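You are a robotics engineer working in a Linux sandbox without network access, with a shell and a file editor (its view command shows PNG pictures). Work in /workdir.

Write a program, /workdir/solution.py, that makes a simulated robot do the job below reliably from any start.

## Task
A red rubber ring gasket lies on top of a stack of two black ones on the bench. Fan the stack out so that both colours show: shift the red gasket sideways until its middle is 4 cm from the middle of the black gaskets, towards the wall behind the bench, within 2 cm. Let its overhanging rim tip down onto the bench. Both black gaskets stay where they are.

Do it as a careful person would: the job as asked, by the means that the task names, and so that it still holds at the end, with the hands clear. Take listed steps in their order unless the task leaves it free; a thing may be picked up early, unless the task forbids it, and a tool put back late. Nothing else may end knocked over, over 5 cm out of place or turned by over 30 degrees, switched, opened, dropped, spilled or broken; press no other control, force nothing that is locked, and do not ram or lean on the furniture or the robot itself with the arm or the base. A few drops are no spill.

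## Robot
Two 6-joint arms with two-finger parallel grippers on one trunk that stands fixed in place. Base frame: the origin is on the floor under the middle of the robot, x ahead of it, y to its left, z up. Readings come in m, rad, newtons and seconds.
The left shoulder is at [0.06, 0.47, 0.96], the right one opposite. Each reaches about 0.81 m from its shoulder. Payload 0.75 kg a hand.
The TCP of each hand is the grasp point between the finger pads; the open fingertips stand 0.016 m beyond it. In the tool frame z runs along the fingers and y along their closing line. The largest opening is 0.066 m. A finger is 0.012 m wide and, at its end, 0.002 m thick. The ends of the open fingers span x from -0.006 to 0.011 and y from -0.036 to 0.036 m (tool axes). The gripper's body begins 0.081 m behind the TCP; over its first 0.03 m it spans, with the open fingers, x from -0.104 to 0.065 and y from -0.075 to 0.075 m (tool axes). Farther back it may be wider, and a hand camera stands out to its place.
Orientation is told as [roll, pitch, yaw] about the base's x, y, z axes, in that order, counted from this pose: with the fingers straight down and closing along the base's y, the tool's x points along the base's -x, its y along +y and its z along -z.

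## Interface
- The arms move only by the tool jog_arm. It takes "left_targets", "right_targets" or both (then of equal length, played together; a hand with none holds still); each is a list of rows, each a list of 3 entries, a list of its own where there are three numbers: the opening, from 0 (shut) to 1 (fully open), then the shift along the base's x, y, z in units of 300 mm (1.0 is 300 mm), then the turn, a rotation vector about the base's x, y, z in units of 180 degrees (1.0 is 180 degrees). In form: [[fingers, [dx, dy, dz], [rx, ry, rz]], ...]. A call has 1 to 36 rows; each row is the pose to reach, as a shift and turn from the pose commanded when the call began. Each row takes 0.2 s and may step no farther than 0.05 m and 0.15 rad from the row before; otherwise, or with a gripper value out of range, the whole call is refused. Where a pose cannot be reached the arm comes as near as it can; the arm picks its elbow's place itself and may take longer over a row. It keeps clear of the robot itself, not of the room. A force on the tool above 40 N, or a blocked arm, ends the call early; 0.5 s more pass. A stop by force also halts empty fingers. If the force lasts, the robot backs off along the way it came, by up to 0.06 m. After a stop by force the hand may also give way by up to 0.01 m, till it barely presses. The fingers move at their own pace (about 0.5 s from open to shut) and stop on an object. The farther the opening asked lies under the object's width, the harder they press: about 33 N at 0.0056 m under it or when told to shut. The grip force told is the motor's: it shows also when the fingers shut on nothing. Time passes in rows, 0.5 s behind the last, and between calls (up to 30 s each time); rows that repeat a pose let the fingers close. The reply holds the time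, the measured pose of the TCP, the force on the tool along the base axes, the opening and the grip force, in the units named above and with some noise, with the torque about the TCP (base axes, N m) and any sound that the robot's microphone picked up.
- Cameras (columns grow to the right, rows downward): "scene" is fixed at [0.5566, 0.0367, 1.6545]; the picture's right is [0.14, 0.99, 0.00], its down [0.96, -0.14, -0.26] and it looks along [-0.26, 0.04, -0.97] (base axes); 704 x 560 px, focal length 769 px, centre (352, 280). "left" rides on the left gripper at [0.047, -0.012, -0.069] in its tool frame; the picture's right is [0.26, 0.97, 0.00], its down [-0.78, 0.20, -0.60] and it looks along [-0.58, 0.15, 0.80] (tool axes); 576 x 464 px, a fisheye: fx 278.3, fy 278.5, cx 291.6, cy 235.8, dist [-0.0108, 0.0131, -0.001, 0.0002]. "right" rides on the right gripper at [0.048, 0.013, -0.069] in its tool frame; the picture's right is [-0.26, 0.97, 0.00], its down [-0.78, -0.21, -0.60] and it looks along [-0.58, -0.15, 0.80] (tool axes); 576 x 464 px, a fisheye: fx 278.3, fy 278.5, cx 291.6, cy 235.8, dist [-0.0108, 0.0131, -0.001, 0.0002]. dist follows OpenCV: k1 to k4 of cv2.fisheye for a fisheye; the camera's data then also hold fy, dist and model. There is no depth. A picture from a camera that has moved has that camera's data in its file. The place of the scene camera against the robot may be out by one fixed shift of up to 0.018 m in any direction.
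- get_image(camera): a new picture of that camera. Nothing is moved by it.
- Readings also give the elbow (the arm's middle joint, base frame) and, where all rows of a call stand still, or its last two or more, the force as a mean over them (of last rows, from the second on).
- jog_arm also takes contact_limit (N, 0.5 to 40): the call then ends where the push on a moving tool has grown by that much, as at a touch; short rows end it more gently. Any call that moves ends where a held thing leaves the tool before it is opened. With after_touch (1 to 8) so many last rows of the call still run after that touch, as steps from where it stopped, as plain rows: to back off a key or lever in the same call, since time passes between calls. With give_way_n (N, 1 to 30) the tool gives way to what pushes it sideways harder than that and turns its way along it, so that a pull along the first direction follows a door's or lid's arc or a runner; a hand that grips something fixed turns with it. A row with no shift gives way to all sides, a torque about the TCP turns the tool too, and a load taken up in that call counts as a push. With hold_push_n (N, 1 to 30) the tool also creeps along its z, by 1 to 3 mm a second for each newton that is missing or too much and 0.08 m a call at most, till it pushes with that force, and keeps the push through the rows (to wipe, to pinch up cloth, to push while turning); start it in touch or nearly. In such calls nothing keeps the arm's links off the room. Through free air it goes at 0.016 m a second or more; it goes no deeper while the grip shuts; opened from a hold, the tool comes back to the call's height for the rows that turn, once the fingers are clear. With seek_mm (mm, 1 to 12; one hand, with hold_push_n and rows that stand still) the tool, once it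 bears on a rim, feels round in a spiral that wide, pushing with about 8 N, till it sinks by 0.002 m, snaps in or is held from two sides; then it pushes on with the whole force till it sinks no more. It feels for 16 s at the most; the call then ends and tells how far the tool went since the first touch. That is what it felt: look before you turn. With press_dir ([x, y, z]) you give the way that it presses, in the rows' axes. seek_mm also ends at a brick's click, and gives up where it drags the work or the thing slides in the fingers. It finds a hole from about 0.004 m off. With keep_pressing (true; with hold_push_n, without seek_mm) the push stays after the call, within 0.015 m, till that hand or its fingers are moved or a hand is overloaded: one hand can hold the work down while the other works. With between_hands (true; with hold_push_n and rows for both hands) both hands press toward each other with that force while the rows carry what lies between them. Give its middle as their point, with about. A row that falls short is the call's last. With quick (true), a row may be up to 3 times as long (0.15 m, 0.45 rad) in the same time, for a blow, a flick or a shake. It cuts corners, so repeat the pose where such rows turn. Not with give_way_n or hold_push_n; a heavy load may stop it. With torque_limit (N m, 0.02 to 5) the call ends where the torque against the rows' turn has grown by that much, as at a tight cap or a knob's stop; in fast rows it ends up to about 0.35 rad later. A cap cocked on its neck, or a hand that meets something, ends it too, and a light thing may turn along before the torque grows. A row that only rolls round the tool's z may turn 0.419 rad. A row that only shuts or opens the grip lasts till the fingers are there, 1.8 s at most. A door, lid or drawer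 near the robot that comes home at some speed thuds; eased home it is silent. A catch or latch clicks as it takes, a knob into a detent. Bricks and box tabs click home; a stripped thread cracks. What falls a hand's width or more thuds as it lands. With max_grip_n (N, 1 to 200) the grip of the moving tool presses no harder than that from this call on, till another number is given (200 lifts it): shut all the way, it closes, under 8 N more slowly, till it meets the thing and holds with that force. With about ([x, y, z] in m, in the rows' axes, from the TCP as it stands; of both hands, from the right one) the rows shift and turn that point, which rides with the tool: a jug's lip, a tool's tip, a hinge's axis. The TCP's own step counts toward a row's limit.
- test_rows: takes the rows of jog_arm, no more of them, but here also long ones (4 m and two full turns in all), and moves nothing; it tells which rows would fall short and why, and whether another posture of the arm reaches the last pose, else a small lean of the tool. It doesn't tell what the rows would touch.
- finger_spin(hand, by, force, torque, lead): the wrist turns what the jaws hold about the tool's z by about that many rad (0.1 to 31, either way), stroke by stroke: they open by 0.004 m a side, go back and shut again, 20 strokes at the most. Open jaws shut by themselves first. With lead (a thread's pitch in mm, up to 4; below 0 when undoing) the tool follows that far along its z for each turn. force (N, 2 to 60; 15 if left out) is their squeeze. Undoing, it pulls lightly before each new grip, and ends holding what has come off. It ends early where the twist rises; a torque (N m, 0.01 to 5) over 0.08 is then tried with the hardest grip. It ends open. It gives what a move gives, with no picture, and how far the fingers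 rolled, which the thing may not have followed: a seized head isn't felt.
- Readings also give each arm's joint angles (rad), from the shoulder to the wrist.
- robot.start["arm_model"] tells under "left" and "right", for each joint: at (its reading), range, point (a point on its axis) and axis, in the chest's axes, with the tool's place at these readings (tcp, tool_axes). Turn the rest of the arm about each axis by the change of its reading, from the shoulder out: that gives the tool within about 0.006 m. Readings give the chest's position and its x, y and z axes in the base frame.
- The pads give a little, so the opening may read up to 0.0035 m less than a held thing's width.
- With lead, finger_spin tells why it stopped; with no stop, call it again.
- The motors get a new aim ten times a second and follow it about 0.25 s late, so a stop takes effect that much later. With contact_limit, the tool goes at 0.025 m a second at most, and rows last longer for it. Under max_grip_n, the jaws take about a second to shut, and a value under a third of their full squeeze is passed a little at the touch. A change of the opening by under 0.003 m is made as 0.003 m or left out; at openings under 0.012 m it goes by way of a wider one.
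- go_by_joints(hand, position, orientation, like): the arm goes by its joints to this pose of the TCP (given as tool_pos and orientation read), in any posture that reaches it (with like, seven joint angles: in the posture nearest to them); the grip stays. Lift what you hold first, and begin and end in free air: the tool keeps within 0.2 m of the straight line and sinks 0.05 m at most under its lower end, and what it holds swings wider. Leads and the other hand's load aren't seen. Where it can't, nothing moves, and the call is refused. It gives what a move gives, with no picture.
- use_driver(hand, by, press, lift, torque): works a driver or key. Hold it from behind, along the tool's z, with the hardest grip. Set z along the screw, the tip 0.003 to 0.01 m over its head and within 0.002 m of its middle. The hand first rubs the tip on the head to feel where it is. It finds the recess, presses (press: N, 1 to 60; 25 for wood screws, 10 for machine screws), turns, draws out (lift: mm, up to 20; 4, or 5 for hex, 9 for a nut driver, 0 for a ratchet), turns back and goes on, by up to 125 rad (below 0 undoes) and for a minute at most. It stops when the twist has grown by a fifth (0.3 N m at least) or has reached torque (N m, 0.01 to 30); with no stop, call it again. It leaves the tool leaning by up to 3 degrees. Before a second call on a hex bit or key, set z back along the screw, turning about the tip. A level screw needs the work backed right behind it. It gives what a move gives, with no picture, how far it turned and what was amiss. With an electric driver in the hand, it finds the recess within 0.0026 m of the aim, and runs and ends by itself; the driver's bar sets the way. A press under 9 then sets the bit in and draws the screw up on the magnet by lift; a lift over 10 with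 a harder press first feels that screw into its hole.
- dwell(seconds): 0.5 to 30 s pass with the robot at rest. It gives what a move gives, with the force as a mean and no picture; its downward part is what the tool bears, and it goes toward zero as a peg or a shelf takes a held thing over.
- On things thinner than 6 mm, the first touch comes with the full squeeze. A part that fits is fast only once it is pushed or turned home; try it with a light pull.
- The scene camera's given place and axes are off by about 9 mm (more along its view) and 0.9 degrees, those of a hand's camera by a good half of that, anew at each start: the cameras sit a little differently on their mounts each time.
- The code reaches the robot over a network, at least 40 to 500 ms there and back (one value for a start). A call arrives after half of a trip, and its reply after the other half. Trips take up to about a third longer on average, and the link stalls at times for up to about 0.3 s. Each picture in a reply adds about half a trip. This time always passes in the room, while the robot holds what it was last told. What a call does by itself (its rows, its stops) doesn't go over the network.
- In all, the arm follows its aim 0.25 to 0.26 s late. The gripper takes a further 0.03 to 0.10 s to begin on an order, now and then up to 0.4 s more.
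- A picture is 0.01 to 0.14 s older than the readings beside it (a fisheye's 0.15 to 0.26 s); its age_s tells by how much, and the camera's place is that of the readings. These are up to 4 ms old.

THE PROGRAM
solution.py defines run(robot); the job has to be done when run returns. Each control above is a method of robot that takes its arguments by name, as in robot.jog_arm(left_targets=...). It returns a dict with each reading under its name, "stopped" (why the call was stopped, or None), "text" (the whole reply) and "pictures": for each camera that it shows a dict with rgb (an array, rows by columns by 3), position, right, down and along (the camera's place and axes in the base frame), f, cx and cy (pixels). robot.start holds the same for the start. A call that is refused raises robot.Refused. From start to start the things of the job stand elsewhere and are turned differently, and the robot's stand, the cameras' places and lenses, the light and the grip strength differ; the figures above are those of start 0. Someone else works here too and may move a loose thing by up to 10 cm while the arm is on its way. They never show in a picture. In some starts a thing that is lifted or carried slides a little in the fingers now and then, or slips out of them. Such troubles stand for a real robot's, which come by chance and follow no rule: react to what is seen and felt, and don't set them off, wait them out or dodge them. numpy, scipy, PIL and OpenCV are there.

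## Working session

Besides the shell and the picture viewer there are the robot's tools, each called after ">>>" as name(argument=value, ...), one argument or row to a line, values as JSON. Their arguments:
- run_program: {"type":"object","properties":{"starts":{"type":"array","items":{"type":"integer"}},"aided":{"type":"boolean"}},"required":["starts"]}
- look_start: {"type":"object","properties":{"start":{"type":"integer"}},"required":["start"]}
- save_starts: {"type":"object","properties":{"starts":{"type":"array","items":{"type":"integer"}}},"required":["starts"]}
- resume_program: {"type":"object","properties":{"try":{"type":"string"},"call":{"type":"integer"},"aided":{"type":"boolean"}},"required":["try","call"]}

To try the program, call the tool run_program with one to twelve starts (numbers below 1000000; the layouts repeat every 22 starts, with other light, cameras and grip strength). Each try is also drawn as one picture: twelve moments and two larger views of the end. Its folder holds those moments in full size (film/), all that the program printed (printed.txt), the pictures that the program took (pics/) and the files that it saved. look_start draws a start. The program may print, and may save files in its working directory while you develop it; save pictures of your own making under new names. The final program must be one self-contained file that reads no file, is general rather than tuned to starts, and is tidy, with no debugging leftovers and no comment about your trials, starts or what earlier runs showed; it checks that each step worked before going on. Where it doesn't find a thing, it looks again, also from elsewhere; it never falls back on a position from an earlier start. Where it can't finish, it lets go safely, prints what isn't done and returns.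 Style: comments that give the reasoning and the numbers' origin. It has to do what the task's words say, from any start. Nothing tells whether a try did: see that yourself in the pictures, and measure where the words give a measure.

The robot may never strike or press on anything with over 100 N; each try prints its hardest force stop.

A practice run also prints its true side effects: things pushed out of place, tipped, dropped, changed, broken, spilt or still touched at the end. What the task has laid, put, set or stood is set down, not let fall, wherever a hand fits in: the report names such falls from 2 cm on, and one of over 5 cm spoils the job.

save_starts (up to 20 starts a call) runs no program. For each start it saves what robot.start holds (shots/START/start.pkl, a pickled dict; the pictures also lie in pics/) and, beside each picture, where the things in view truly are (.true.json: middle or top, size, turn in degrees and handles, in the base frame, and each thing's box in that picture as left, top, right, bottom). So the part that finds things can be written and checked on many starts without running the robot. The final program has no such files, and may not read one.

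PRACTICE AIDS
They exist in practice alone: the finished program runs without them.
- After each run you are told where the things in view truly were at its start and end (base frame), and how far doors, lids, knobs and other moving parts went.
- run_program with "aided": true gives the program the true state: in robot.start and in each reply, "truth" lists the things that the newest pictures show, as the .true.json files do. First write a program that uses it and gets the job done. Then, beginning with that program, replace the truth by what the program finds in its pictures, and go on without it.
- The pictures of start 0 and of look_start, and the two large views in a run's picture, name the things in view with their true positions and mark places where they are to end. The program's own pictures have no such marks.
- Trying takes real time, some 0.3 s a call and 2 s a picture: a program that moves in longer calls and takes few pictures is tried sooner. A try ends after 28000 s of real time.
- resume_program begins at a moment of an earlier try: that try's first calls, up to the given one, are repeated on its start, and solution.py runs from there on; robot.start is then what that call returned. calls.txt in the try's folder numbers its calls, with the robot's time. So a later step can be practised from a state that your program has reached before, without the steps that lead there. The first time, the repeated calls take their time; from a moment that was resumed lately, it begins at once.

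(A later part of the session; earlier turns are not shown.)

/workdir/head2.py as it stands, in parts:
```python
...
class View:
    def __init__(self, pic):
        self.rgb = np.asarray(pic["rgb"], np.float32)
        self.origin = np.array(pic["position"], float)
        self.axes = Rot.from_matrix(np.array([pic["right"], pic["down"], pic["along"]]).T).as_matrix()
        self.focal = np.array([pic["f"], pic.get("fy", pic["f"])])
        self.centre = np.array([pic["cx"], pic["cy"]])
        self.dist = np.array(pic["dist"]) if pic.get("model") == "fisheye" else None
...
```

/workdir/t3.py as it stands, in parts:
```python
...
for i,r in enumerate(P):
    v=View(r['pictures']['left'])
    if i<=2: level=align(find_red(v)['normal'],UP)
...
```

View /workdir/m0.png

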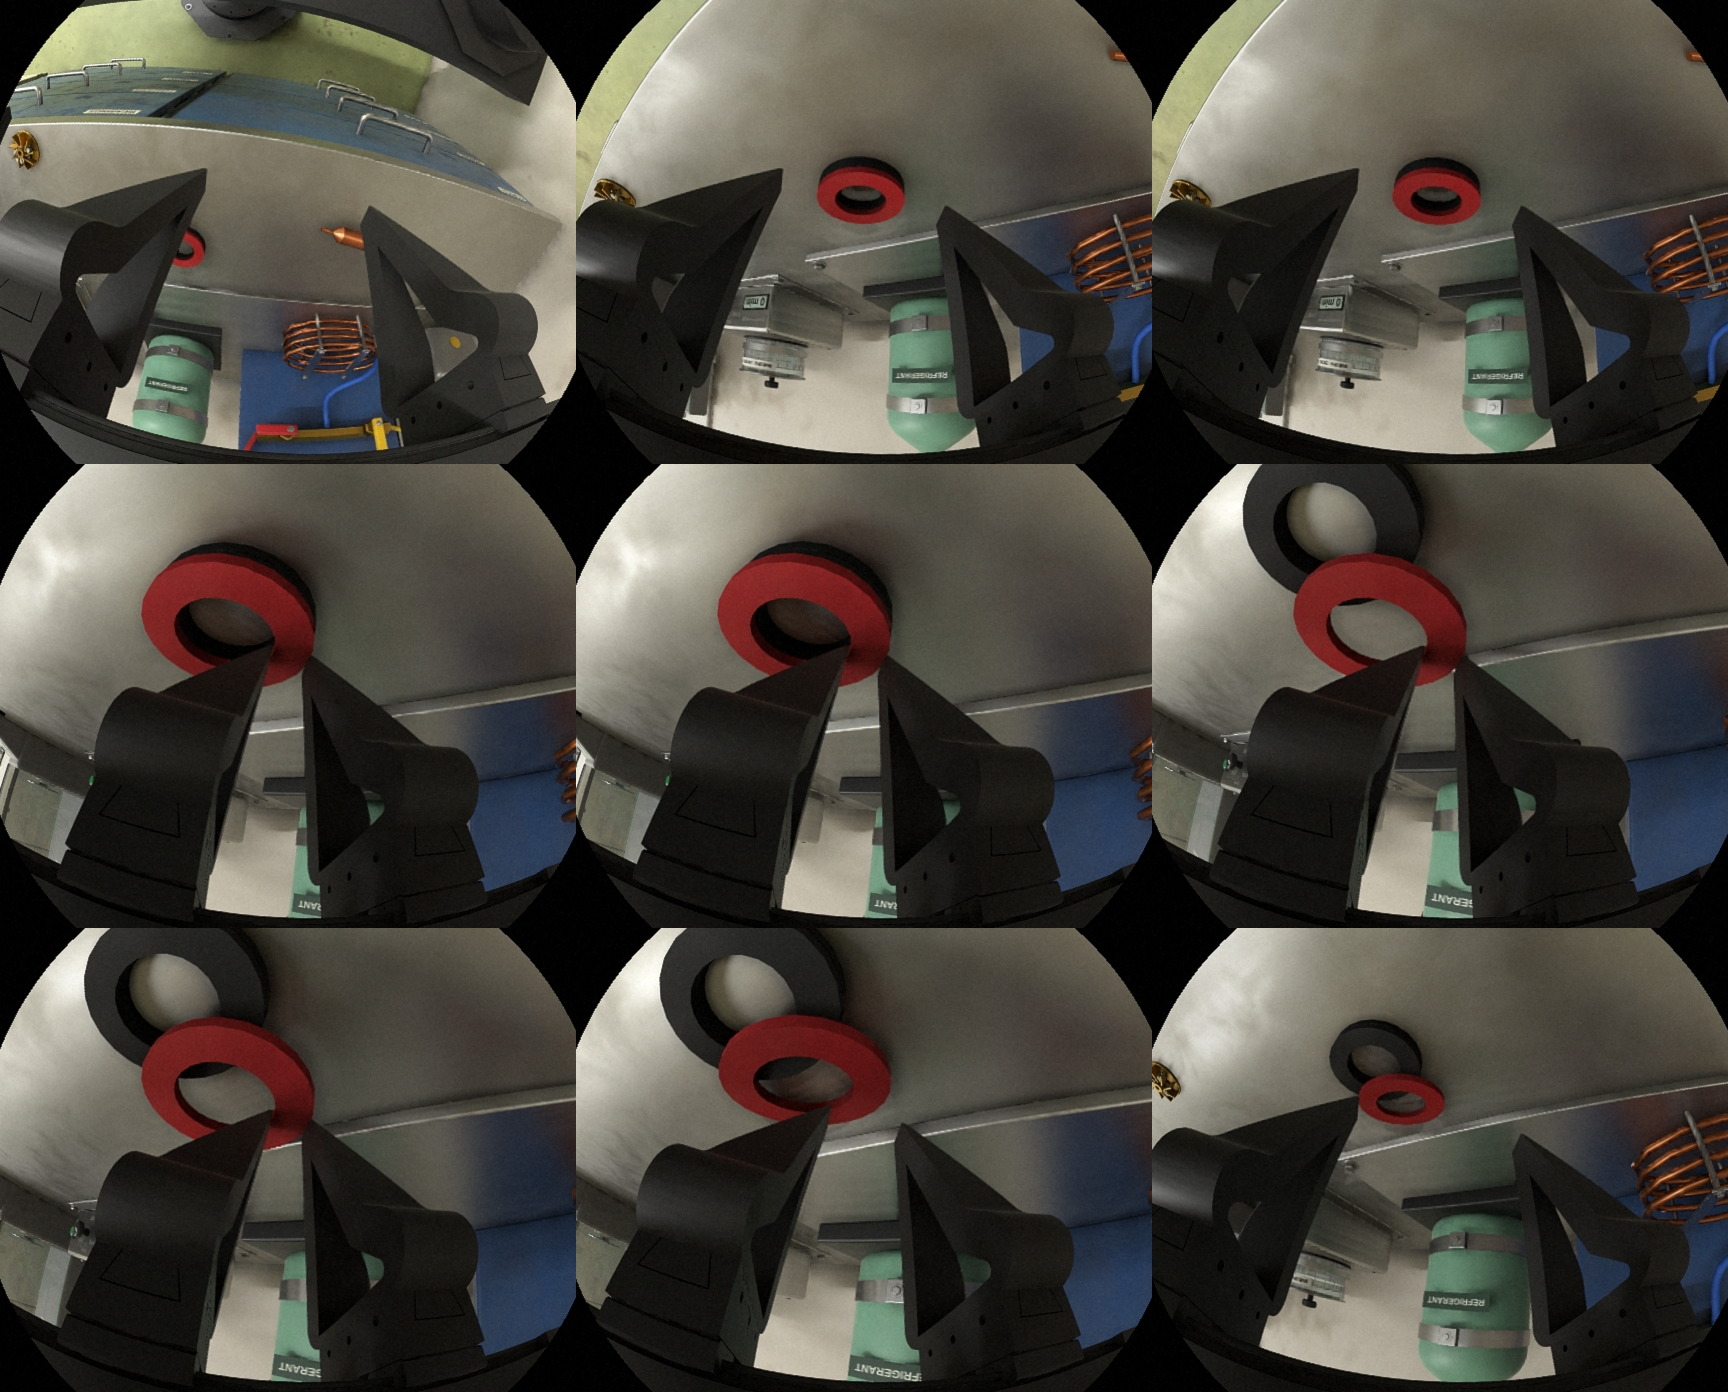

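```bash
cd /workdir && cat > final.py <<'EOF'
"""Fan out a stack of ring gaskets: shift the red top one 4 cm towards the wall.

One hand pinches the red ring by its wall, just deep enough to miss the black ring
below, eases it off the stack so that rubber does not drag rubber, shifts it, sets it
down and lets its rim tip. The arm's readings are less exact than a ring is thick, so
every step near the stack is steered by the hand's camera, which shows the fingertips
and the rings in the same picture.
"""
from collections import namedtuple

import cv2
import numpy as np
from scipy.ndimage import map_coordinates
from scipy.optimize import least_squares
from scipy.spatial.transform import Rotation

UP = np.array([0.0, 0.0, 1.0])
STILL = np.zeros(3)

# The job. The robot faces the bench, so the wall behind the bench lies along +x.
SHIFT = np.array([0.04, 0.0, 0.0])
GOOD_ENOUGH = 0.012     # the 2 cm allowed, less a wide margin for the measurement
ATTEMPTS = 7

# The gaskets are 68 x 40 x 5 mm; the radii are the means of their faceted outlines.
R_OUT, R_IN, THICK = 0.0338, 0.0199, 0.005
R_WALL, WALL = (R_OUT + R_IN) / 2, R_OUT - R_IN

# The robot, from its description and its arm model.
SHOULDERS = {"left": np.array([0.06, 0.47, 0.96]), "right": np.array([0.06, -0.47, 0.96])}
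FINGERS_DOWN = np.diag([-1.0, 1.0, -1.0])
FULL_GAP = 0.066
WRIST_TO_TCP = 0.2
# Shoulder to wrist is 0.606 m at full stretch, where the joints' friction reads as a
# large force and stops the arm. At 90 % of it the arm still moves well.
WRIST_REACH = 0.545
# Leaning the fingers outwards adds reach. At 25 degrees only one corner of each finger
# dips into the stack; at 42 the gripper's body still clears the bench by 4 cm.
LEANS = np.radians(np.arange(25, 43))

# The pinch.
PAD_OVERHANG = 0.0006   # a finger touches this much below the corner seen in a picture
STRADDLE = WALL + 0.016  # opening round the wall: 8 mm of play a side, inside the hole
DEPTH = 0.0025          # half the ring's thickness: holds it, misses the one below
SAFE_DEPTHS = (0.0012, 0.0043)
GRIP_N = 15             # ample for a ring of some 15 g, and does not squash its wall
CLEARANCE = 0.005       # between red and black while shifting: above the arm's wobble

Ring = namedtuple("Ring", "top normal cover")   # top: the middle of the upper face
Sight = namedtuple("Sight", "tip red black")    # tip: midway between the lowest corners


class Setback(Exception):
    """A step did not work: the hand has to let go and look again."""


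# ---------------------------------------------------------------- pictures

def unit(v):
    return v / np.maximum(np.linalg.norm(v, axis=-1, keepdims=True), 1e-12)


def quarter_turn(v):
    return v[..., ::-1] * [1, -1]


def sample(image, px):
    return map_coordinates(image, [px[..., 1], px[..., 0]], order=1, mode="nearest")


def gradient(image):
    return [cv2.Sobel(image, cv2.CV_32F, dx, 1 - dx) / 8 for dx in (1, 0)]


class View:
    """A picture with its pinhole or fisheye camera; level corrects the camera's axes."""

    def __init__(self, picture, level=np.eye(3)):
        self.rgb = np.asarray(picture["rgb"], np.float32)
        self.origin = np.array(picture["position"], float)
        axes = np.array([picture["right"], picture["down"], picture["along"]]).T
        self.axes = level @ Rotation.from_matrix(axes).as_matrix()
        self.focal = np.array([picture["f"], picture.get("fy", picture["f"])])
        self.centre = np.array([picture["cx"], picture["cy"]])
        self.dist = picture["dist"] if picture.get("model") == "fisheye" else None

    def bend(self, angle):
        return angle * (1 + sum(k * angle ** (2 * i + 2) for i, k in enumerate(self.dist)))

    def rays(self, px):
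        xy = (px - self.centre) / self.focal
        radius = np.linalg.norm(xy, axis=-1, keepdims=True)
        angle = np.arctan(radius)
        if self.dist is not None:
            for _ in range(6):
                angle = angle + radius - self.bend(angle)
        return np.concatenate([unit(xy) * np.sin(angle), np.cos(angle)], -1) @ self.axes.T

    def pixels(self, points):
        q = (points - self.origin) @ self.axes
        angle = np.arctan2(np.linalg.norm(q[..., :2], axis=-1, keepdims=True), q[..., 2:])
        radius = np.tan(angle) if self.dist is None else self.bend(angle)
        return self.centre + self.focal * unit(q[..., :2]) * radius

    def on_plane(self, rays, point, normal):
        """Where rays meet a plane, as seen from a point of it."""
        length = (point - self.origin) @ normal / np.minimum(rays @ normal, -0.02)
        return self.origin + length[:, None] * rays - point


def sharpen(image, px, normals):
    """Slide edge points along their normals to where the image is half way down its step.

    Returns them with the image's values 3 px (more than the blur) inside and outside.
    """
    image = cv2.GaussianBlur(image, (0, 0), 0.6)
    steps = np.linspace(-3, 3, 25)
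    for _ in range(2):
        profile = sample(image, px[:, None] + steps[None, :, None] * normals[:, None])
        inside, outside = profile[:, :3].mean(1), profile[:, -3:].mean(1)
        share = (profile - outside[:, None]) / np.maximum(inside - outside, 1e-3)[:, None]
        px = px + (np.clip(share, 0, 1).sum(1) - len(steps) / 2)[:, None] * 0.25 * normals
    return px, inside, outside


def outline(image, mask, contrast):
    """Points on a mask's border where the image falls off, and their outward normals."""
    contours, _ = cv2.findContours(mask.astype(np.uint8), cv2.RETR_LIST, cv2.CHAIN_APPROX_NONE)
    px = np.vstack([c[:, 0] for c in contours]).astype(float)
    soft = cv2.GaussianBlur(mask.astype(np.float32), (0, 0), 1.8)
    normals = -unit(np.stack([sample(g, px) for g in gradient(soft)], -1))
    px, inside, outside = sharpen(image, px + 0.5 * normals, normals)
    clear = inside - outside > contrast
    return px[clear], normals[clear]


def patches(mask, count):
    """The largest connected parts of a mask, without specks."""
    _, labels, stats, _ = cv2.connectedComponentsWithStats(mask.astype(np.uint8))
    areas = stats[1:, cv2.CC_STAT_AREA]
    return [labels == i + 1 for i in np.argsort(-areas)[:count] if areas[i] > 200]


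def fit_ring(view, px, normals, top, thick, tilt, gates):
    """Fit the silhouette of a ring, first guessed level at top, to edge points.

    The gates (px) narrow down which points count. The result's cover is the share of
    the inner and outer outline that the picture bears out.
    """
    rays, rays_out, rays_along = (view.rays(px + d) for d in (0, normals, quarter_turn(normals)))

    def pose(x):
        return top + x[:3], unit(UP + [*x[3:], 0]) if tilt else UP

    def radii(x, rays):
        centre, normal = pose(x)
        return np.array([np.linalg.norm(view.on_plane(rays, face, normal), axis=1)
                         for face in (centre, centre - thick * normal)])

    def miss(x, rays, outer):
        # A ray is on the silhouette where it grazes the upper or the lower face's edge.
        radius = radii(x, rays)
        return np.where(outer, radius.min(0) - R_OUT, R_IN - radius.max(0))

    x = np.zeros(5 if tilt else 3)
    for gate in gates:
        outer = (radii(x, rays_out) - radii(x, rays)).mean(0) > 0
        error = miss(x, rays, outer)
        across, along = miss(x, rays_out, outer) - error, miss(x, rays_along, outer) - error
        per_px = np.hypot(across, along) + 1e-9
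        # Edges that cross the outline at over 30 degrees belong to something else.
        near = (across > 0.85 * per_px) & (np.abs(error) < 2 * gate * per_px)
        if near.sum() < 30:
            return None
        x = least_squares(lambda x: miss(x, rays[near], outer[near]) / per_px[near], x,
                          loss="cauchy", f_scale=gate / 2, max_nfev=20,
                          x_scale=[1e-3, 1e-3, 1e-3, 1e-2, 1e-2][:len(x)]).x
    spokes = view.on_plane(rays[near], *pose(x))
    sectors = np.degrees(np.arctan2(spokes[:, 1], spokes[:, 0])) // 10
    return Ring(*pose(x), len(set(zip(sectors, outer[near]))) / 72)


def best_ring(rings, least_cover):
    rings = [ring for ring in rings if ring and ring.cover >= least_cover]
    return max(rings, key=lambda ring: ring.cover, default=None)


def red_mask(view):
    # Ratios, so that shade does not matter; copper and brass have more green than this.
    r, g, b = cv2.split(cv2.GaussianBlur(view.rgb, (0, 0), 1.0))
    return (r > 2.0 * g) & (r > 1.7 * b) & (r - g > 18)


def find_red(view, tilt=True):
    """The red ring, if half of its outline shows. Its known size gives its distance."""
    r, g, b = cv2.split(view.rgb)
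    rings = []
    for patch in patches(red_mask(view), 5):
        px, normals = outline(r - (g + b) / 2, patch, 8)
        rays = view.rays(px)
        if len(px) < 60 or rays[:, 2].max() > -0.1:
            continue
        # First guess: the circle round the patch, as cast on a plane 1000 units below.
        cast = np.float32(1000 * rays[:, :2] / -rays[:, 2:])
        middle, radius = cv2.minEnclosingCircle(cast)
        top = view.origin + np.array([*middle, -1000]) * R_OUT / radius
        rings.append(fit_ring(view, px, normals, top, THICK, tilt, (12, 6, 3, 1.5, 1)))
    return best_ring(rings, 0.5)


def find_black(view, guess):
    """The two black rings, as one of double thickness, within 15 cm of a guessed top."""
    grey = view.rgb.mean(2)
    # Steps in the logarithm of the brightness count alike in light and shade.
    gx, gy = gradient(1000 * np.log(cv2.GaussianBlur(grey, (0, 0), 1.2) + 12))
    edges = cv2.Canny(np.int16(gx), np.int16(gy), 25, 45, L2gradient=True) > 0
    edges &= cv2.dilate(np.uint8(red_mask(view)), np.ones((7, 7), np.uint8)) == 0
    normals = unit(np.stack([gx[edges], gy[edges]], -1))
    px, inside, outside = sharpen(-grey, np.argwhere(edges)[:, ::-1].astype(float), normals)
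    dark = (inside > -90) & (inside - outside > 5)
    px, normals = px[dark], normals[dark]

    # Each edge point votes for the middle of a rim, and of a hole, lying on the bench.
    foot = guess - 2 * THICK * UP
    at, beside = (view.on_plane(view.rays(px + d), foot, UP)[:, :2]
                  for d in (0, quarter_turn(normals)))
    outward = quarter_turn(unit(beside - at))
    bins = np.linspace(-0.15, 0.15, 151)
    votes, _, _ = np.histogram2d(*np.vstack([at - R_OUT * outward, at + R_IN * outward]).T, bins)
    peak = np.unravel_index(cv2.GaussianBlur(votes, (0, 0), 1.5).argmax(), votes.shape)

    rings = []
    for offset in (np.zeros(2), bins[list(peak)] + 0.001):
        near = np.linalg.norm(at - offset, axis=1) < 2.5 * R_OUT
        ring = fit_ring(view, px[near], normals[near], guess + [*offset, 0], 2 * THICK,
                        False, (5, 3, 1.5, 1))
        if ring and abs(ring.top[2] - guess[2]) < 4 * THICK:
            rings.append(ring)
    # Squarely under the red ring, only about a third of their outline can show.
    return best_ring(rings, 0.2)


def finger_corner(view, tcp, tool, side, gap):
    """The ray to the corner of a finger's end that is next to the camera, or None."""
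    def nominal(x, y):
        return view.pixels(tcp + tool @ [x, side * (gap / 2 + y), 0.016])

    corner = nominal(0.006, 0)
    edge_way, outward = unit(nominal(-0.004, 0) - corner), unit(nominal(0.006, 0.002) - corner)
    basis = np.array([edge_way, outward])
    # The camera's mount is up to a centimetre off its given place: search 60 px round.
    green = view.rgb[..., 1]
    smooth = cv2.GaussianBlur(green, (0, 0), 1.0)
    rows, columns = np.indices(green.shape)
    window = np.hypot(columns - corner[0], rows - corner[1]) < 60
    dark = window & (smooth < np.percentile(smooth[window], [5, 70]).mean())
    for patch in patches(dark, 2):
        px, normals = outline(-green, patch, 15)
        if len(px) < 40:
            continue
        a, b = ((px - corner) @ np.linalg.inv(basis)).T
        apex = np.argmin(a + 0.3 * b)
        da, db = a - a[apex], b - b[apex]
        # The inner edge of the finger's end runs straight on from the apex for 15 px.
        edge = (da > 4) & (da < 14) & (np.abs(db) < 6) & (normals @ outward < -0.7)
        if edge.sum() < 7:
            continue
        line = np.polyfit(a[edge], b[edge], 1)
        if abs(line[0]) < 0.15 and np.std(b[edge] - np.polyval(line, a[edge])) < 0.2:
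            end = np.sort(a[(np.abs(da) < 3) & (np.abs(db) < 4)])[:2].mean()
            return view.rays(corner + np.array([end, np.polyval(line, end)]) @ basis)
    return None


def find_tip(view, tcp, tool, gap):
    """The point midway between the open fingers' corners, in the camera's axes, or None."""
    first, second = (finger_corner(view, tcp, tool, side, gap) for side in (-1, 1))
    if first is None or second is None:
        return None
    # The corners lie one opening apart along the closing line: that gives their distance.
    rays, apart = np.array([-first, second]).T, gap * tool[:, 1]
    lengths = np.linalg.lstsq(rays, apart, rcond=None)[0]
    if np.linalg.norm(rays @ lengths - apart) > 0.0015:
        return None
    return (lengths[0] * first + lengths[1] * second) / 2 @ view.axes


# ---------------------------------------------------------------- measures of a sight

def offset(sight):
    """From the black rings' middle to the red one's, level."""
    return (sight.red.top - THICK / 2 * sight.red.normal - sight.black.top) * [1, 1, 0]


def underside(ring):
    """Points round the inner and the outer edge of a ring's lower face."""
    turns = np.radians(np.arange(0, 360, 5))
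    spokes = unit(np.cross(ring.normal, np.c_[np.cos(turns), np.sin(turns), 0 * turns]))
    return ring.top - THICK * ring.normal + np.vstack([R_OUT * spokes, R_IN * spokes])


def headroom(sight):
    """The height of the red ring's lowest point over the black rings' upper face."""
    return underside(sight.red)[:, 2].min() - sight.black.top[2]


def room_below(sight):
    """How far the red ring can sink before it meets the black rings or the bench."""
    points = underside(sight.red) - sight.black.top
    over_black = np.abs(np.linalg.norm(points[:, :2], axis=1) - R_WALL) < WALL / 2 + 0.001
    return (points[:, 2] + np.where(over_black, 0, 2 * THICK)).min()


def depth(sight):
    """How far the fingers reach below the red ring's upper face."""
    return (sight.red.top - sight.tip) @ sight.red.normal + PAD_OVERHANG


def whats_left(sight):
    """What the job still lacks, or None when it is done."""
    error = np.linalg.norm(offset(sight) - SHIFT)
    if error > GOOD_ENOUGH:
        return f"the red gasket is {1000 * error:.0f} mm from its place"
    if headroom(sight) > -THICK:    # the bench is two thicknesses below the black top
        return "the red gasket's rim is not down on the bench"
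    return None


# ---------------------------------------------------------------- the hand

class Hand:
    """One arm with its gripper and camera."""

    def __init__(self, robot, side):
        self.robot, self.side = robot, side
        self.readings = robot.start
        self.gap = FULL_GAP
        self.level = np.eye(3)      # turns the axes as read into the true ones
        self.tips, self.tip = [], None
        self.black = None           # the black rings as last seen
        self.at_stack = False
        self.grip_height = None
        self.measure_tip(robot.start["pictures"][side])

    def pose(self):
        turn = Rotation.from_euler("xyz", self.readings[f"{self.side}_orientation"])
        return np.array(self.readings[f"{self.side}_tool_pos"]), turn.as_matrix() @ FINGERS_DOWN

    def width(self):
        return self.readings[f"{self.side}_gripper_width"]

    def holding(self):
        # The pads give by up to 3.5 mm; shut on nothing, the opening reads zero.
        return self.gap == 0 and abs(self.width() - WALL) < 0.005

    def move(self, shift=STILL, axes=None, gap=None, **options):
        """Shift the tool, and turn it to true axes, at 0.1 m/s and 0.4 rad/s at most."""
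        turn = STILL
        if axes is not None:
            turn = Rotation.from_matrix(axes @ (self.level @ self.pose()[1]).T).as_rotvec()
        if gap is not None:
            self.gap = gap
        count = int(np.clip(max(np.linalg.norm(shift) / 0.02, np.linalg.norm(turn) / 0.08), 1, 34)) + 1
        # The last pose is given twice, so that the next picture shows the arm at rest.
        rows = [[self.gap / FULL_GAP, (shift * part / 0.3).tolist(), (turn * part / np.pi).tolist()]
                for part in [*np.arange(1, count + 1) / count, 1.0]]
        self.readings = self.robot.jog_arm(**{f"{self.side}_targets": rows}, **options)
        if self.readings["stopped"]:
            raise Setback(f"the arm stopped: {self.readings['stopped']}")

    def go(self, position, axes):
        self.move(position - self.pose()[0], axes, FULL_GAP)

    def park(self):
        """Stand high on the arm's own side, clear of the other arm and the scene camera's view."""
        self.go(SHOULDERS[self.side] * [0, 0.6, 0] + [0.28, 0, 1.1], FINGERS_DOWN)

    def bearing(self, place):
        """Level directions: from the shoulder out to a place, and across, to the wall's side."""
        outward = unit((place - SHOULDERS[self.side]) * [1, 1, 0])
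        across = np.cross(UP, outward)
        return outward, across if self.side == "left" else -across

    def stretch(self, place, lean):
        """Shoulder to wrist, with the tool at a place and leaning outwards."""
        fingers = np.sin(lean) * self.bearing(place)[0] - np.cos(lean) * UP
        return np.linalg.norm(place - WRIST_TO_TCP * fingers - SHOULDERS[self.side])

    def working_axes(self, place):
        """The tool's axes: closing level across the arm, leaning no more than the reach asks."""
        outward, across = self.bearing(place)
        farthest = place + SHIFT + R_WALL * across + 0.02 * UP      # the TCP after the shift
        lean = next((a for a in LEANS if self.stretch(farthest, a) < WRIST_REACH), LEANS[-1])
        turn = Rotation.from_euler("yz", [-lean, np.arctan2(outward[1], outward[0])])
        return turn.as_matrix() @ FINGERS_DOWN

    def picture(self):
        return self.robot.get_image(camera=self.side)["pictures"][self.side]

    def measure_tip(self, picture):
        """Learn where the fingertips are for the camera; two pictures must agree to 1 mm."""
        tip = find_tip(View(picture), *self.pose(), self.width())
        if tip is not None:
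            self.tips.append(tip)
            alike = [other for other in self.tips if np.linalg.norm(other - tip) < 0.001]
            if len(alike) >= 2:
                self.tip = np.mean(alike, axis=0)

    def make_out(self, picture):
        """The fingertips and both colours of rings in a picture, or None."""
        view = View(picture, self.level)
        red = find_red(view)
        if red is None:
            return None
        black = find_black(view, red.top - THICK * UP if self.black is None else self.black.top)
        self.black = black or self.black
        if self.black is None:
            return None
        return Sight(view.origin + view.axes @ self.tip, red, self.black)

    def look(self):
        sight = self.make_out(self.picture()) or self.make_out(self.picture())
        if sight is None:
            raise Setback("the gaskets went out of sight")
        return sight

    def survey(self, place):
        """Look at the gaskets from clear above them; None if no viewpoint shows them.

        From the first viewpoint the stack shows just past the fingertips, and these
        against the bare bench. The others look round the fingers.
        """
        for up, back, aside in ((0.085, 0.08, 0), (0.085, 0.04, 0), (0.13, 0.03, 0),
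                                (0.10, 0.07, 0.04), (0.10, 0.07, -0.04)):
            outward, across = self.bearing(place)
            self.go(place + up * UP - back * outward + aside * across, self.working_axes(place))
            picture = self.picture()
            self.measure_tip(picture)
            red = find_red(View(picture, self.level))
            if red is None:
                continue
            place, self.black = red.top, None
            sight = None if self.tip is None else self.make_out(picture)
            if sight is None:
                continue
            # The hand's axes are read some degrees wrong. Squarely on the stack or right
            # off it, the red ring lies flat and serves as a spirit level.
            if not R_IN < np.linalg.norm(offset(sight)) < 2 * R_OUT + THICK:
                righting = Rotation.from_rotvec(np.cross(red.normal, UP)).as_matrix()
                self.level, self.black = righting @ self.level, None
                sight = self.make_out(picture)
            if sight:
                return sight
        return None

    def pinch(self, sight):
        """Take the red ring by its wall, on the side that will overhang."""
        axes = self.working_axes(sight.black.top)
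        outward, across = self.bearing(sight.black.top)
        first_seen = sight.red.top

        def way_to_wall(sight):
            if np.linalg.norm(sight.red.top - first_seen) > 0.03:
                raise Setback("the red gasket has been moved")
            spoke = unit(across - (across @ sight.red.normal) * sight.red.normal)
            return sight.red.top + R_WALL * spoke - sight.tip

        # Line up well above the ring: as a joint turns round, its friction lets the
        # tool sink by up to a centimetre.
        self.at_stack = True
        self.move(way_to_wall(sight) + 0.035 * UP, axes, STRADDLE)
        for _ in range(8):
            sight = self.look()
            way = way_to_wall(sight)
            if np.linalg.norm(way[:2]) < 0.003:
                break
            self.move(way + 0.02 * UP)
        else:
            raise Setback("the fingers did not get over the gasket's wall")

        # Sink in shrinking steps, so that no joint that bears the arm turns round again.
        # Corrections across the arm only swivel it, and leave the height alone.
        lead = DEPTH - depth(sight) + 0.025     # beyond friction's 2 cm, something is in the way
        while depth(sight) < DEPTH - 0.0005:
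            way = way_to_wall(sight)
            if np.linalg.norm(way[:2]) > 0.007 or lead < 0:
                raise Setback("the fingers did not get down beside the gasket's wall")
            step = np.clip(0.6 * (DEPTH - depth(sight)), 0.001, 0.012)
            self.move((way @ across) * across - step * UP)
            lead -= step
            sight = self.look()

        if depth(sight) < SAFE_DEPTHS[1]:
            self.grip_height = self.pose()[0][2]
            self.move(gap=0, max_grip_n=GRIP_N)
            sight = self.look()
        if not (self.holding() and SAFE_DEPTHS[0] < depth(sight) < SAFE_DEPTHS[1]):
            raise Setback("the pinch did not take the red gasket alone")
        return sight

    def move_holding(self, shift):
        self.move(shift)
        if not self.holding():
            raise Setback("the red gasket slipped out of the fingers")
        return self.look()

    def shift(self, sight):
        """Ease the held ring off the stack and move it over its place, in watched steps."""
        for _ in range(50):
            way, room = SHIFT - offset(sight), headroom(sight)
            if np.linalg.norm(way) < 0.002:
                return sight
            if room < CLEARANCE / 2:
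                # Rising straight up turns the shoulder round, and the tool would jump when
                # it turns back. Rising a little outwards leaves the lift to the elbow.
                step = 0.003 * UP + 0.0005 * self.bearing(sight.red.top)[0]
            else:
                step = unit(way) * min(np.linalg.norm(way), 0.008)
                step += np.clip(CLEARANCE - room, -0.005, 0.003) * UP
            sight = self.move_holding(step)
        raise Setback("the red gasket did not get to its place")

    def set_down(self, sight):
        """Lower the held ring till it all but rests; pressing it down could drag the stack."""
        for _ in range(15):
            if room_below(sight) < 0.001:
                return
            sight = self.move_holding(-np.clip(0.6 * room_below(sight), 0.0015, 0.005) * UP)
        raise Setback("the red gasket did not come down")

    def let_go(self):
        """Open just clear of the wall and rise away; a ring still aloft is lowered first."""
        if self.holding() and self.pose()[0][2] > self.grip_height + 0.01:
            self.move((self.grip_height - self.pose()[0][2]) * UP)
        if self.gap == 0:
            self.move(gap=STRADDLE)
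        self.move(0.06 * UP)
        self.at_stack = False


# ---------------------------------------------------------------- the job

def locate(robot, hands):
    """The red ring's place to a few centimetres, from whichever camera shows it."""
    def from_scene():
        picture = robot.get_image(camera="scene")["pictures"]["scene"]
        return find_red(View(picture), tilt=False)     # too far off to tell a tilt

    ring = from_scene()
    if ring is None:
        for hand in hands:
            hand.park()
        ring = from_scene()
    # Else each hand looks over its half of the bench from the height at which it parks.
    for hand, ahead, aside in [(h, x, y) for h in hands for x, y in ((0.36, 0.3), (0.4, 0.55))]:
        if ring is None:
            lookout = SHOULDERS[hand.side] * [0, aside, 0] + [ahead, 0, 1.1]
            hand.go(lookout, hand.working_axes(lookout))
            ring = find_red(View(hand.picture(), hand.level))
            hand.park()
    if ring is None:
        raise Setback("the red gasket was not found")
    return ring.top


def run(robot):
    hands = [Hand(robot, side) for side in SHOULDERS]
    hand = place = None
    for attempt in range(ATTEMPTS + 1):
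        try:
            if hand and hand.at_stack:
                hand.let_go()
            if place is None:
                place = locate(robot, hands)
            nearer, farther = sorted(hands, key=lambda h: h.stretch(place, LEANS[0]))
            if hand is None or hand.stretch(place + SHIFT, LEANS[-1]) > WRIST_REACH:
                farther.park()
                hand = nearer
            sight = hand.survey(place)
            place = sight and sight.red.top
            lacking = whats_left(sight) if sight else "the gaskets could not be made out"
            if lacking is None or attempt == ATTEMPTS:
                break
            if sight:
                hand.set_down(hand.shift(hand.pinch(sight)))
        except (Setback, robot.Refused) as setback:
            lacking = str(setback)
            print(f"Setback: {lacking}.")
    if lacking:
        print(f"Not done: {lacking}.")
    else:
        x, y, _ = 1000 * offset(sight)
        print(f"Done: the red gasket lies {x:.0f} mm towards the wall and {y:.0f} mm to the "
              "left of the black ones, with its rim on the bench.")
    try:
        if hand:
            if hand.at_stack:
                hand.let_go()
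            hand.park()
    except (Setback, robot.Refused) as setback:
        print(f"The hand is not parked: {setback}.")
EOF
cat > foot.py <<'EOF'


# ---- development logging
np.set_printoptions(precision=1, suppress=True, linewidth=220)
_move, _make, _tip = Hand.move, Hand.make_out, Hand.measure_tip
def _m(s, shift=STILL, axes=None, gap=None, **o):
    import sys
    p0 = s.pose()[0]; f = sys._getframe(1); who = f.f_code.co_name
    if who in ('move_holding', 'go'): who = f.f_back.f_code.co_name
    try: _move(s, shift, axes, gap, **o)
    finally:
        r = s.readings
        print('%5.1f %s %-8s' % (r['time'], s.side[0], who), 'cmd', shift*1000, 'got', (s.pose()[0]-p0)*1000, 'F', r[s.side+'_force'], 'w', r[s.side+'_gripper_width'], r[s.side+'_grasp_force'], r['stopped'] or '', [k for k in r if 'reach' in k] or '')
def _k(s, picture):
    old = s.black
    g = _make(s, picture)
    if g is None: print('        no sight'); return g
    o, a = s.bearing(g.black.top); d = g.tip-g.red.top
    print('        depth %.2f out %.1f across %.1f' % (depth(g)*1000, d@o*1000, (d@a-R_WALL)*1000), 'off', offset(g)[:2]*1000, 'head %.1f below %.1f' % (headroom(g)*1000, room_below(g)*1000), 'n', np.degrees(g.red.normal[:2]), 'black', g.black.top*1000, 'cover %.2f %.2f' % (g.red.cover, g.black.cover), 'STALE' if old is g.black else '')
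    return g
def _t(s, picture):
    n = len(s.tips); _tip(s, picture)
    print('        tip', s.side, np.round(s.tips[-1]*1000, 2).tolist() if len(s.tips) > n else None, 'lean %.0f' % np.degrees(np.arccos(-s.pose()[1][2, 2])), 'level', np.degrees(Rotation.from_matrix(s.level).as_rotvec()))
Hand.move, Hand.make_out, Hand.measure_tip = _m, _k, _t
EOF
cat > t4.py <<'EOF'
import pickle,json,time,glob
from final import *
np.set_printoptions(precision=1,suppress=True,linewidth=200)
class Rb: pass
for s in range(20):
    rb=Rb(); rb.start=pickle.load(open(f'shots/{s}/start.pkl','rb'))
    r=find_red(View(rb.start['pictures']['scene']),tilt=False)
    out=[]
    for side in SHOULDERS:
        h=Hand(rb,side); rr=find_red(View(rb.start['pictures'][side]))
        out.append((h.tips[0]*1000 if h.tips else None, rr and round(rr.cover,2), rr and rr.top*1000))
    print(s,r.top*1000,round(r.cover,2),out)
L=pickle.load(open('runs/006_start0/log.pkl','rb'))
h=None
for tag,r in L:
    if tag!='img': last=r; continue
    p=r['pictures']['left']
    if h is None:
        rb.start=pickle.load(open('shots/0/start.pkl','rb')); h=Hand(rb,'left'); h.readings=last; h.measure_tip(p); print(h.tips)
        h.level=Rotation.from_rotvec(np.cross(find_red(View(p)).normal,UP)).as_matrix()
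    t=time.time(); g=h.make_out(p); dt=time.time()-t
    b=find_black(View(p,h.level),g.red.top-THICK*UP+[0.05,-0.04,-0.005])
    print('%.2f'%(depth(g)*1000),offset(g)*1000,'%.1f %.1f'%(headroom(g)*1000,room_below(g)*1000),'%.2f %.2f'%(g.red.cover,g.black.cover),g.black.top*1000,b and (b.top-g.black.top)*1000,'%.2f'%dt,whats_left(g))
EOF
python t4.py
```

```text
0 [506.5  92.3 902.1] 1.0 [(array([ -0.4, -19.1, 105.5]), 0.56, array([521.7,  96. , 892.3])), (None, None, None)]
1 [462.4  58.8 902.2] 1.0 [(array([ -1.5, -18.7,  91.3]), None, None), (array([ -0.8, -13.7,  75.6]), None, None)]
2 [483.3  48.1 915.8] 1.0 [(array([  5.5, -17.3,  94.4]), 0.69, array([445.9,  38.8, 917.4])), (array([ -2.1, -18.6,  83.9]), None, None)]
3 [459.4  38.9 925.9] 1.0 [(None, None, None), (array([  2.4, -12.7,  85.8]), 0.72, array([466.3,  37.5, 919.7]))]
4 [492.3  81.1 902.2] 1.0 [(array([  4.6, -12.5,  85.6]), 0.88, array([524.6, 111.6, 924.1])), (array([ -2.3, -15.3,  87.4]), None, None)]
5 [509.7  83.2 899.3] 1.0 [(array([ -1.5, -24.8,  80.7]), 1.0, array([487.8,  83.3, 912.5])), (None, None, None)]
6 [451.7  36.3 915. ] 1.0 [(array([  5. , -15.3,  84.1]), None, None), (array([  1.1, -14.7,  88.8]), None, None)]
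7 [476.9  57.4 911. ] 1.0 [(None, None, None), (array([ -2.1, -21.2,  89.6]), None, None)]
8 [455.   37.3 895.7] 1.0 [(array([  3.8, -16.3, 105.5]), 0.71, array([471.3,  52. , 911.2])), (array([  0.4, -17.3,  94.4]), None, None)]
9 [535.3  85.1 913.7] 1.0 [(array([  2.3, -18.6,  96.5]), None, None), (array([  3.1, -15.1,  86.4]), None, None)]
10 [460.2  37.8 909.1] 1.0 [(array([ -2.1, -19.8,  96.8]), 0.88, array([464.4,  52. , 900.3])), (array([ -2.4, -20.6,  86.9]), None, None)]
11 [517.2  75.4 927.4] 1.0 [(array([  1.3, -17.4,  83.4]), 1.0, array([509.5,  99.8, 925.9])), (None, None, None)]
12 [457.8  35.2 897.4] 1.0 [(array([ -4.7, -16.7,  86.9]), None, None), (array([  2.2, -20.3,  92.5]), 0.62, array([449.2,  42.8, 915.1]))]
13 [471.9  46.4 915.9] 1.0 [(array([  2.7, -17.7,  96.7]), None, None), (array([ -1.6, -16.1,  87.6]), None, None)]
14 [471.5  47.6 902.6] 1.0 [(array([  2.2, -14.6,  96.7]), 1.0, array([457.2,  50.7, 908.5])), (array([ -1.1, -15.5, 103.1]), None, None)]
15 [515.  114.1 931.7] 1.0 [(array([  3.7, -19.8,  99.3]), 0.69, array([511.5,  98.9, 901.9])), (array([  1. , -14.4,  90.8]), None, None)]
16 [476.4  50.1 918.8] 1.0 [(array([  0.4, -20. ,  89.9]), 1.0, array([454.3,  49.1, 914.3])), (array([ -1. , -20.1,  83.3]), None, None)]
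17 [486.5  37.8 932.7] 1.0 [(array([ -0. , -14.6,  90. ]), 1.0, array([479.9,  54.1, 924. ])), (array([ -3.7, -23.8,  78.8]), None, None)]
18 [461.1  29.7 901.4] 1.0 [(None, 0.67, array([449.6,  53.2, 917.3])), (array([ -3.2, -17.3,  85.7]), None, None)]
19 [461.5  36.3 917.3] 1.0 [(array([  4.2, -16.1,  86.7]), None, None), (array([ -1.5, -17.3,  83.3]), 0.69, array([463.8,  25.3, 913.5]))]
[array([-0. , -0. ,  0.1]), array([-0. , -0. ,  0.1])]
-57.18 [ 0.3 -0.2  0. ] -0.2 -0.2 1.00 0.40 [522.5  99.1 903.9] [-0.  0.  0.] 0.40 the red gasket is 40 mm from its place
-56.44 [ 0.  -0.1  0. ] 0.0 0.0 1.00 0.39 [522.7  99.1 904.3] [ 0. -0. -0.] 0.32 the red gasket is 40 mm from its place
-34.78 [-0.  -0.1  0. ] 0.1 0.1 1.00 0.40 [520.6  95.  905.1] [-0.  0.  0.] 0.32 the red gasket is 40 mm from its place
-34.95 [ 0.  -0.1  0. ] 0.0 0.0 1.00 0.40 [520.5  95.  905.2] [-0.  0.  0.] 0.32 the red gasket is 40 mm from its place
-18.04 [ 0.1 -0.3  0. ] -0.4 -0.4 1.00 0.43 [523.3  93.8 905.4] [0. 0. 0.] 0.29 the red gasket is 40 mm from its place
-3.17 [ 0.  -0.2  0. ] -0.1 -0.1 1.00 0.44 [523.4  93.6 904.4] [-0.  0.  0.] 0.31 the red gasket is 40 mm from its place
9.46 [-0.1 -0.2  0. ] -0.0 -0.0 0.90 0.47 [523.6  93.7 905.3] [ 0. -0. -0.] 0.26 the red gasket is 40 mm from its place
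11.31 [-0.1 -0.   0. ] 0.0 0.0 0.89 0.49 [523.8  93.5 905.1] [-0.  0.  0.] 0.29 the red gasket is 40 mm from its place
13.24 [-0.  -0.1  0. ] -0.1 -0.1 0.89 0.49 [523.7  93.6 905.2] [ 0. -0. -0.] 0.38 the red gasket is 40 mm from its place
14.89 [-0.1  0.   0. ] 0.1 0.1 0.81 0.47 [523.8  93.4 905.1] [-0.  0.  0.] 0.40 the red gasket is 40 mm from its place
14.94 [-0.  -0.1  0. ] -0.1 -0.1 0.86 0.47 [524.   93.5 905.2] [0. 0. 0.] 0.31 the red gasket is 40 mm from its place
15.03 [-0.  -0.1  0. ] -0.0 -0.0 0.86 0.49 [524.1  93.6 905. ] [-0.  0.  0.] 0.32 the red gasket is 40 mm from its place
15.05 [-0.1  0.   0. ] 0.1 0.1 0.86 0.49 [524.3  93.3 904.9] [-0.  0.  0.] 0.37 the red gasket is 40 mm from its place
15.06 [-0.  -0.1  0. ] -0.1 -0.1 0.86 0.49 [524.3  93.5 905. ] [ 0. -0. -0.] 0.35 the red gasket is 40 mm from its place
15.10 [ 0.  -0.2  0. ] -0.1 -0.1 0.86 0.46 [524.2  93.6 905.3] [-0. -0. -0.] 0.33 the red gasket is 40 mm from its place
15.07 [ 0.  -0.2  0. ] -0.2 -0.2 0.86 0.49 [524.5  93.4 905.3] [0. 0. 0.] 0.28 the red gasket is 40 mm from its place
-3.14 [ 0.  -0.1  0. ] -0.1 -0.1 1.00 0.44 [523.3  93.4 905.4] [-0.  0.  0.] 0.31 the red gasket is 40 mm from its place
-15.30 [ 0.  -0.1  0. ] 0.1 0.1 1.00 0.42 [521.8  94.1 905.2] [0. 0. 0.] 0.27 the red gasket is 40 mm from its place
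-9.17 [-0.  -0.1  0. ] 0.1 0.1 0.97 0.43 [521.7  94.1 905. ] [-0.  0.  0.] 0.30 the red gasket is 40 mm from its place
-0.17 [-0.1 -0.1  0. ] 0.1 0.1 0.90 0.43 [522.   94.4 904.9] [ 0.  0. -0.] 0.33 the red gasket is 40 mm from its place
-0.10 [-0.  -0.2  0. ] -0.1 -0.1 0.90 0.43 [521.9  94.4 904.9] [-0.  0.  0.] 0.33 the red gasket is 40 mm from its place
0.05 [ 0.  -0.2  0. ] -0.0 -0.0 0.90 0.43 [522.   94.3 904.8] [-0.  0.  0.] 0.26 the red gasket is 40 mm from its place
0.09 [ 0.1 -0.2  0. ] -0.1 -0.1 0.90 0.43 [522.1  94.3 904.8] [ 0. -0. -0.] 0.36 the red gasket is 40 mm from its place
0.18 [ 0.2 -0.3  0. ] -0.0 -0.0 0.90 0.43 [522.3  94.2 905.2] [ 0.  0. -0.] 0.26 the red gasket is 40 mm from its place
0.20 [ 0.3 -0.4  0. ] -0.1 -0.1 0.88 0.44 [522.2  94.  905. ] [-0.  0.  0.] 0.30 the red gasket is 40 mm from its place
0.22 [ 0.4 -0.4  0. ] -0.2 -0.2 0.90 0.44 [522.7  94.  904.8] [0. 0. 0.] 0.34 the red gasket is 40 mm from its place
0.21 [ 0.5 -0.5  0. ] -0.0 -0.0 0.86 0.44 [522.7  93.7 904.8] [-0.  0.  0.] 0.29 the red gasket is 40 mm from its place
-15.67 [ 0.5 -0.5  0. ] 0.1 0.1 0.97 0.43 [522.   94.1 906.3] [-0. -0.  0.] 0.32 the red gasket is 40 mm from its place
-30.08 [ 0.6 -0.6  0. ] -0.0 -0.0 1.00 0.40 [521.5  94.2 905.2] [-0.  0.  0.] 0.31 the red gasket is 39 mm from its place
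-13.41 [ 0.5 -0.5  0. ] 0.0 0.0 0.97 0.42 [521.8  93.7 905. ] [-0.  0.  0.] 0.26 the red gasket is 39 mm from its place
-5.15 [ 0.5 -0.5  0. ] 0.1 0.1 0.90 0.44 [522.1  94.2 905. ] [ 0. -0. -0.] 0.34 the red gasket is 40 mm from its place
0.35 [ 0.5 -0.5  0. ] 0.1 0.1 0.82 0.44 [522.2  94.3 904.9] [-0.  0.  0.] 0.31 the red gasket is 40 mm from its place
0.72 [ 0.5 -0.5  0. ] 0.0 0.0 0.82 0.44 [522.1  94.2 905.1] [-0.  0.  0.] 0.30 the red gasket is 40 mm from its place
1.25 [ 0.5 -0.5  0. ] -0.0 -0.0 0.82 0.44 [522.   94.1 905.1] [-0.  0.  0.] 0.25 the red gasket is 40 mm from its place
2.38 [-0.4 -0.1  0. ] 0.1 0.1 0.83 0.43 [522.2  94.3 904.9] [-0.  0.  0.] 0.32 the red gasket is 40 mm from its place
2.39 [-1.5  0.5  0. ] 0.1 0.1 0.85 0.44 [521.9  94.6 905. ] [-0. -0. -0.] 0.29 the red gasket is 41 mm from its place
2.38 [-2.1  0.6  0. ] 1.7 1.7 0.83 0.44 [521.7  94.4 905.1] [-0.  0.  0.] 0.34 the red gasket is 42 mm from its place
2.36 [-1.3  0.2  0. ] 5.9 5.9 0.83 0.44 [521.9  94.1 904.9] [-0.  0.  0.] 0.25 the red gasket is 41 mm from its place
2.36 [-2.2  0.6  0. ] 6.9 6.9 0.85 0.40 [522.   94.3 904.7] [ 0. -0. -0.] 0.31 the red gasket is 42 mm from its place
2.43 [ 8.  -0.3  0. ] 17.3 17.3 0.83 0.46 [521.9  94.  905.8] [ 0. -0. -0.] 0.32 the red gasket is 32 mm from its place
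2.36 [18.3  0.2  0. ] 16.9 16.9 0.83 0.56 [522.   93.5 905.8] [ 0. -0. -0.] 0.36 the red gasket is 22 mm from its place
2.32 [28.4  0.3  0. ] 16.6 16.6 0.85 0.60 [522.   92.7 905.3] [ 0. -0. -0.] 0.30 the red gasket's rim is not down on the bench
2.35 [38.8  1.3  0. ] 15.8 15.8 0.83 0.65 [522.3  91.7 905.3] [-0.  0. -0.] 0.42 the red gasket's rim is not down on the bench
2.34 [40.   0.6  0. ] 15.1 15.1 0.83 0.67 [522.   91.9 905.4] [ 0. -0. -0.] 0.41 the red gasket's rim is not down on the bench
2.36 [40.7  0.7  0. ] 9.0 9.0 0.82 0.67 [522.2  92.2 905.5] [-0. -0. -0.] 0.43 the red gasket's rim is not down on the bench
2.38 [40.   1.3  0. ] 4.7 4.7 0.83 0.67 [522.2  91.9 905.4] [ 0. -0.  0.] 0.44 the red gasket's rim is not down on the bench
-8.21 [38.4  1.5  0. ] -9.8 0.1 0.94 0.65 [522.2  91.8 905.4] [0. 0. 0.] 0.49 None
-62.22 [38.6  1.2  0. ] -9.8 0.1 0.99 0.47 [521.9  92.  907.8] [ 0. -0. -0.] 0.41 None
-60.30 [39.2  0.6 -0. ] -10.6 -0.8 0.99 0.72 [523.3  96.4 905.2] [-0.  0.  0.] 0.48 None
```

```bash
cd /workdir && cat final.py foot.py > solution.py && python -c "import solution"
```

```text
(no output)
```

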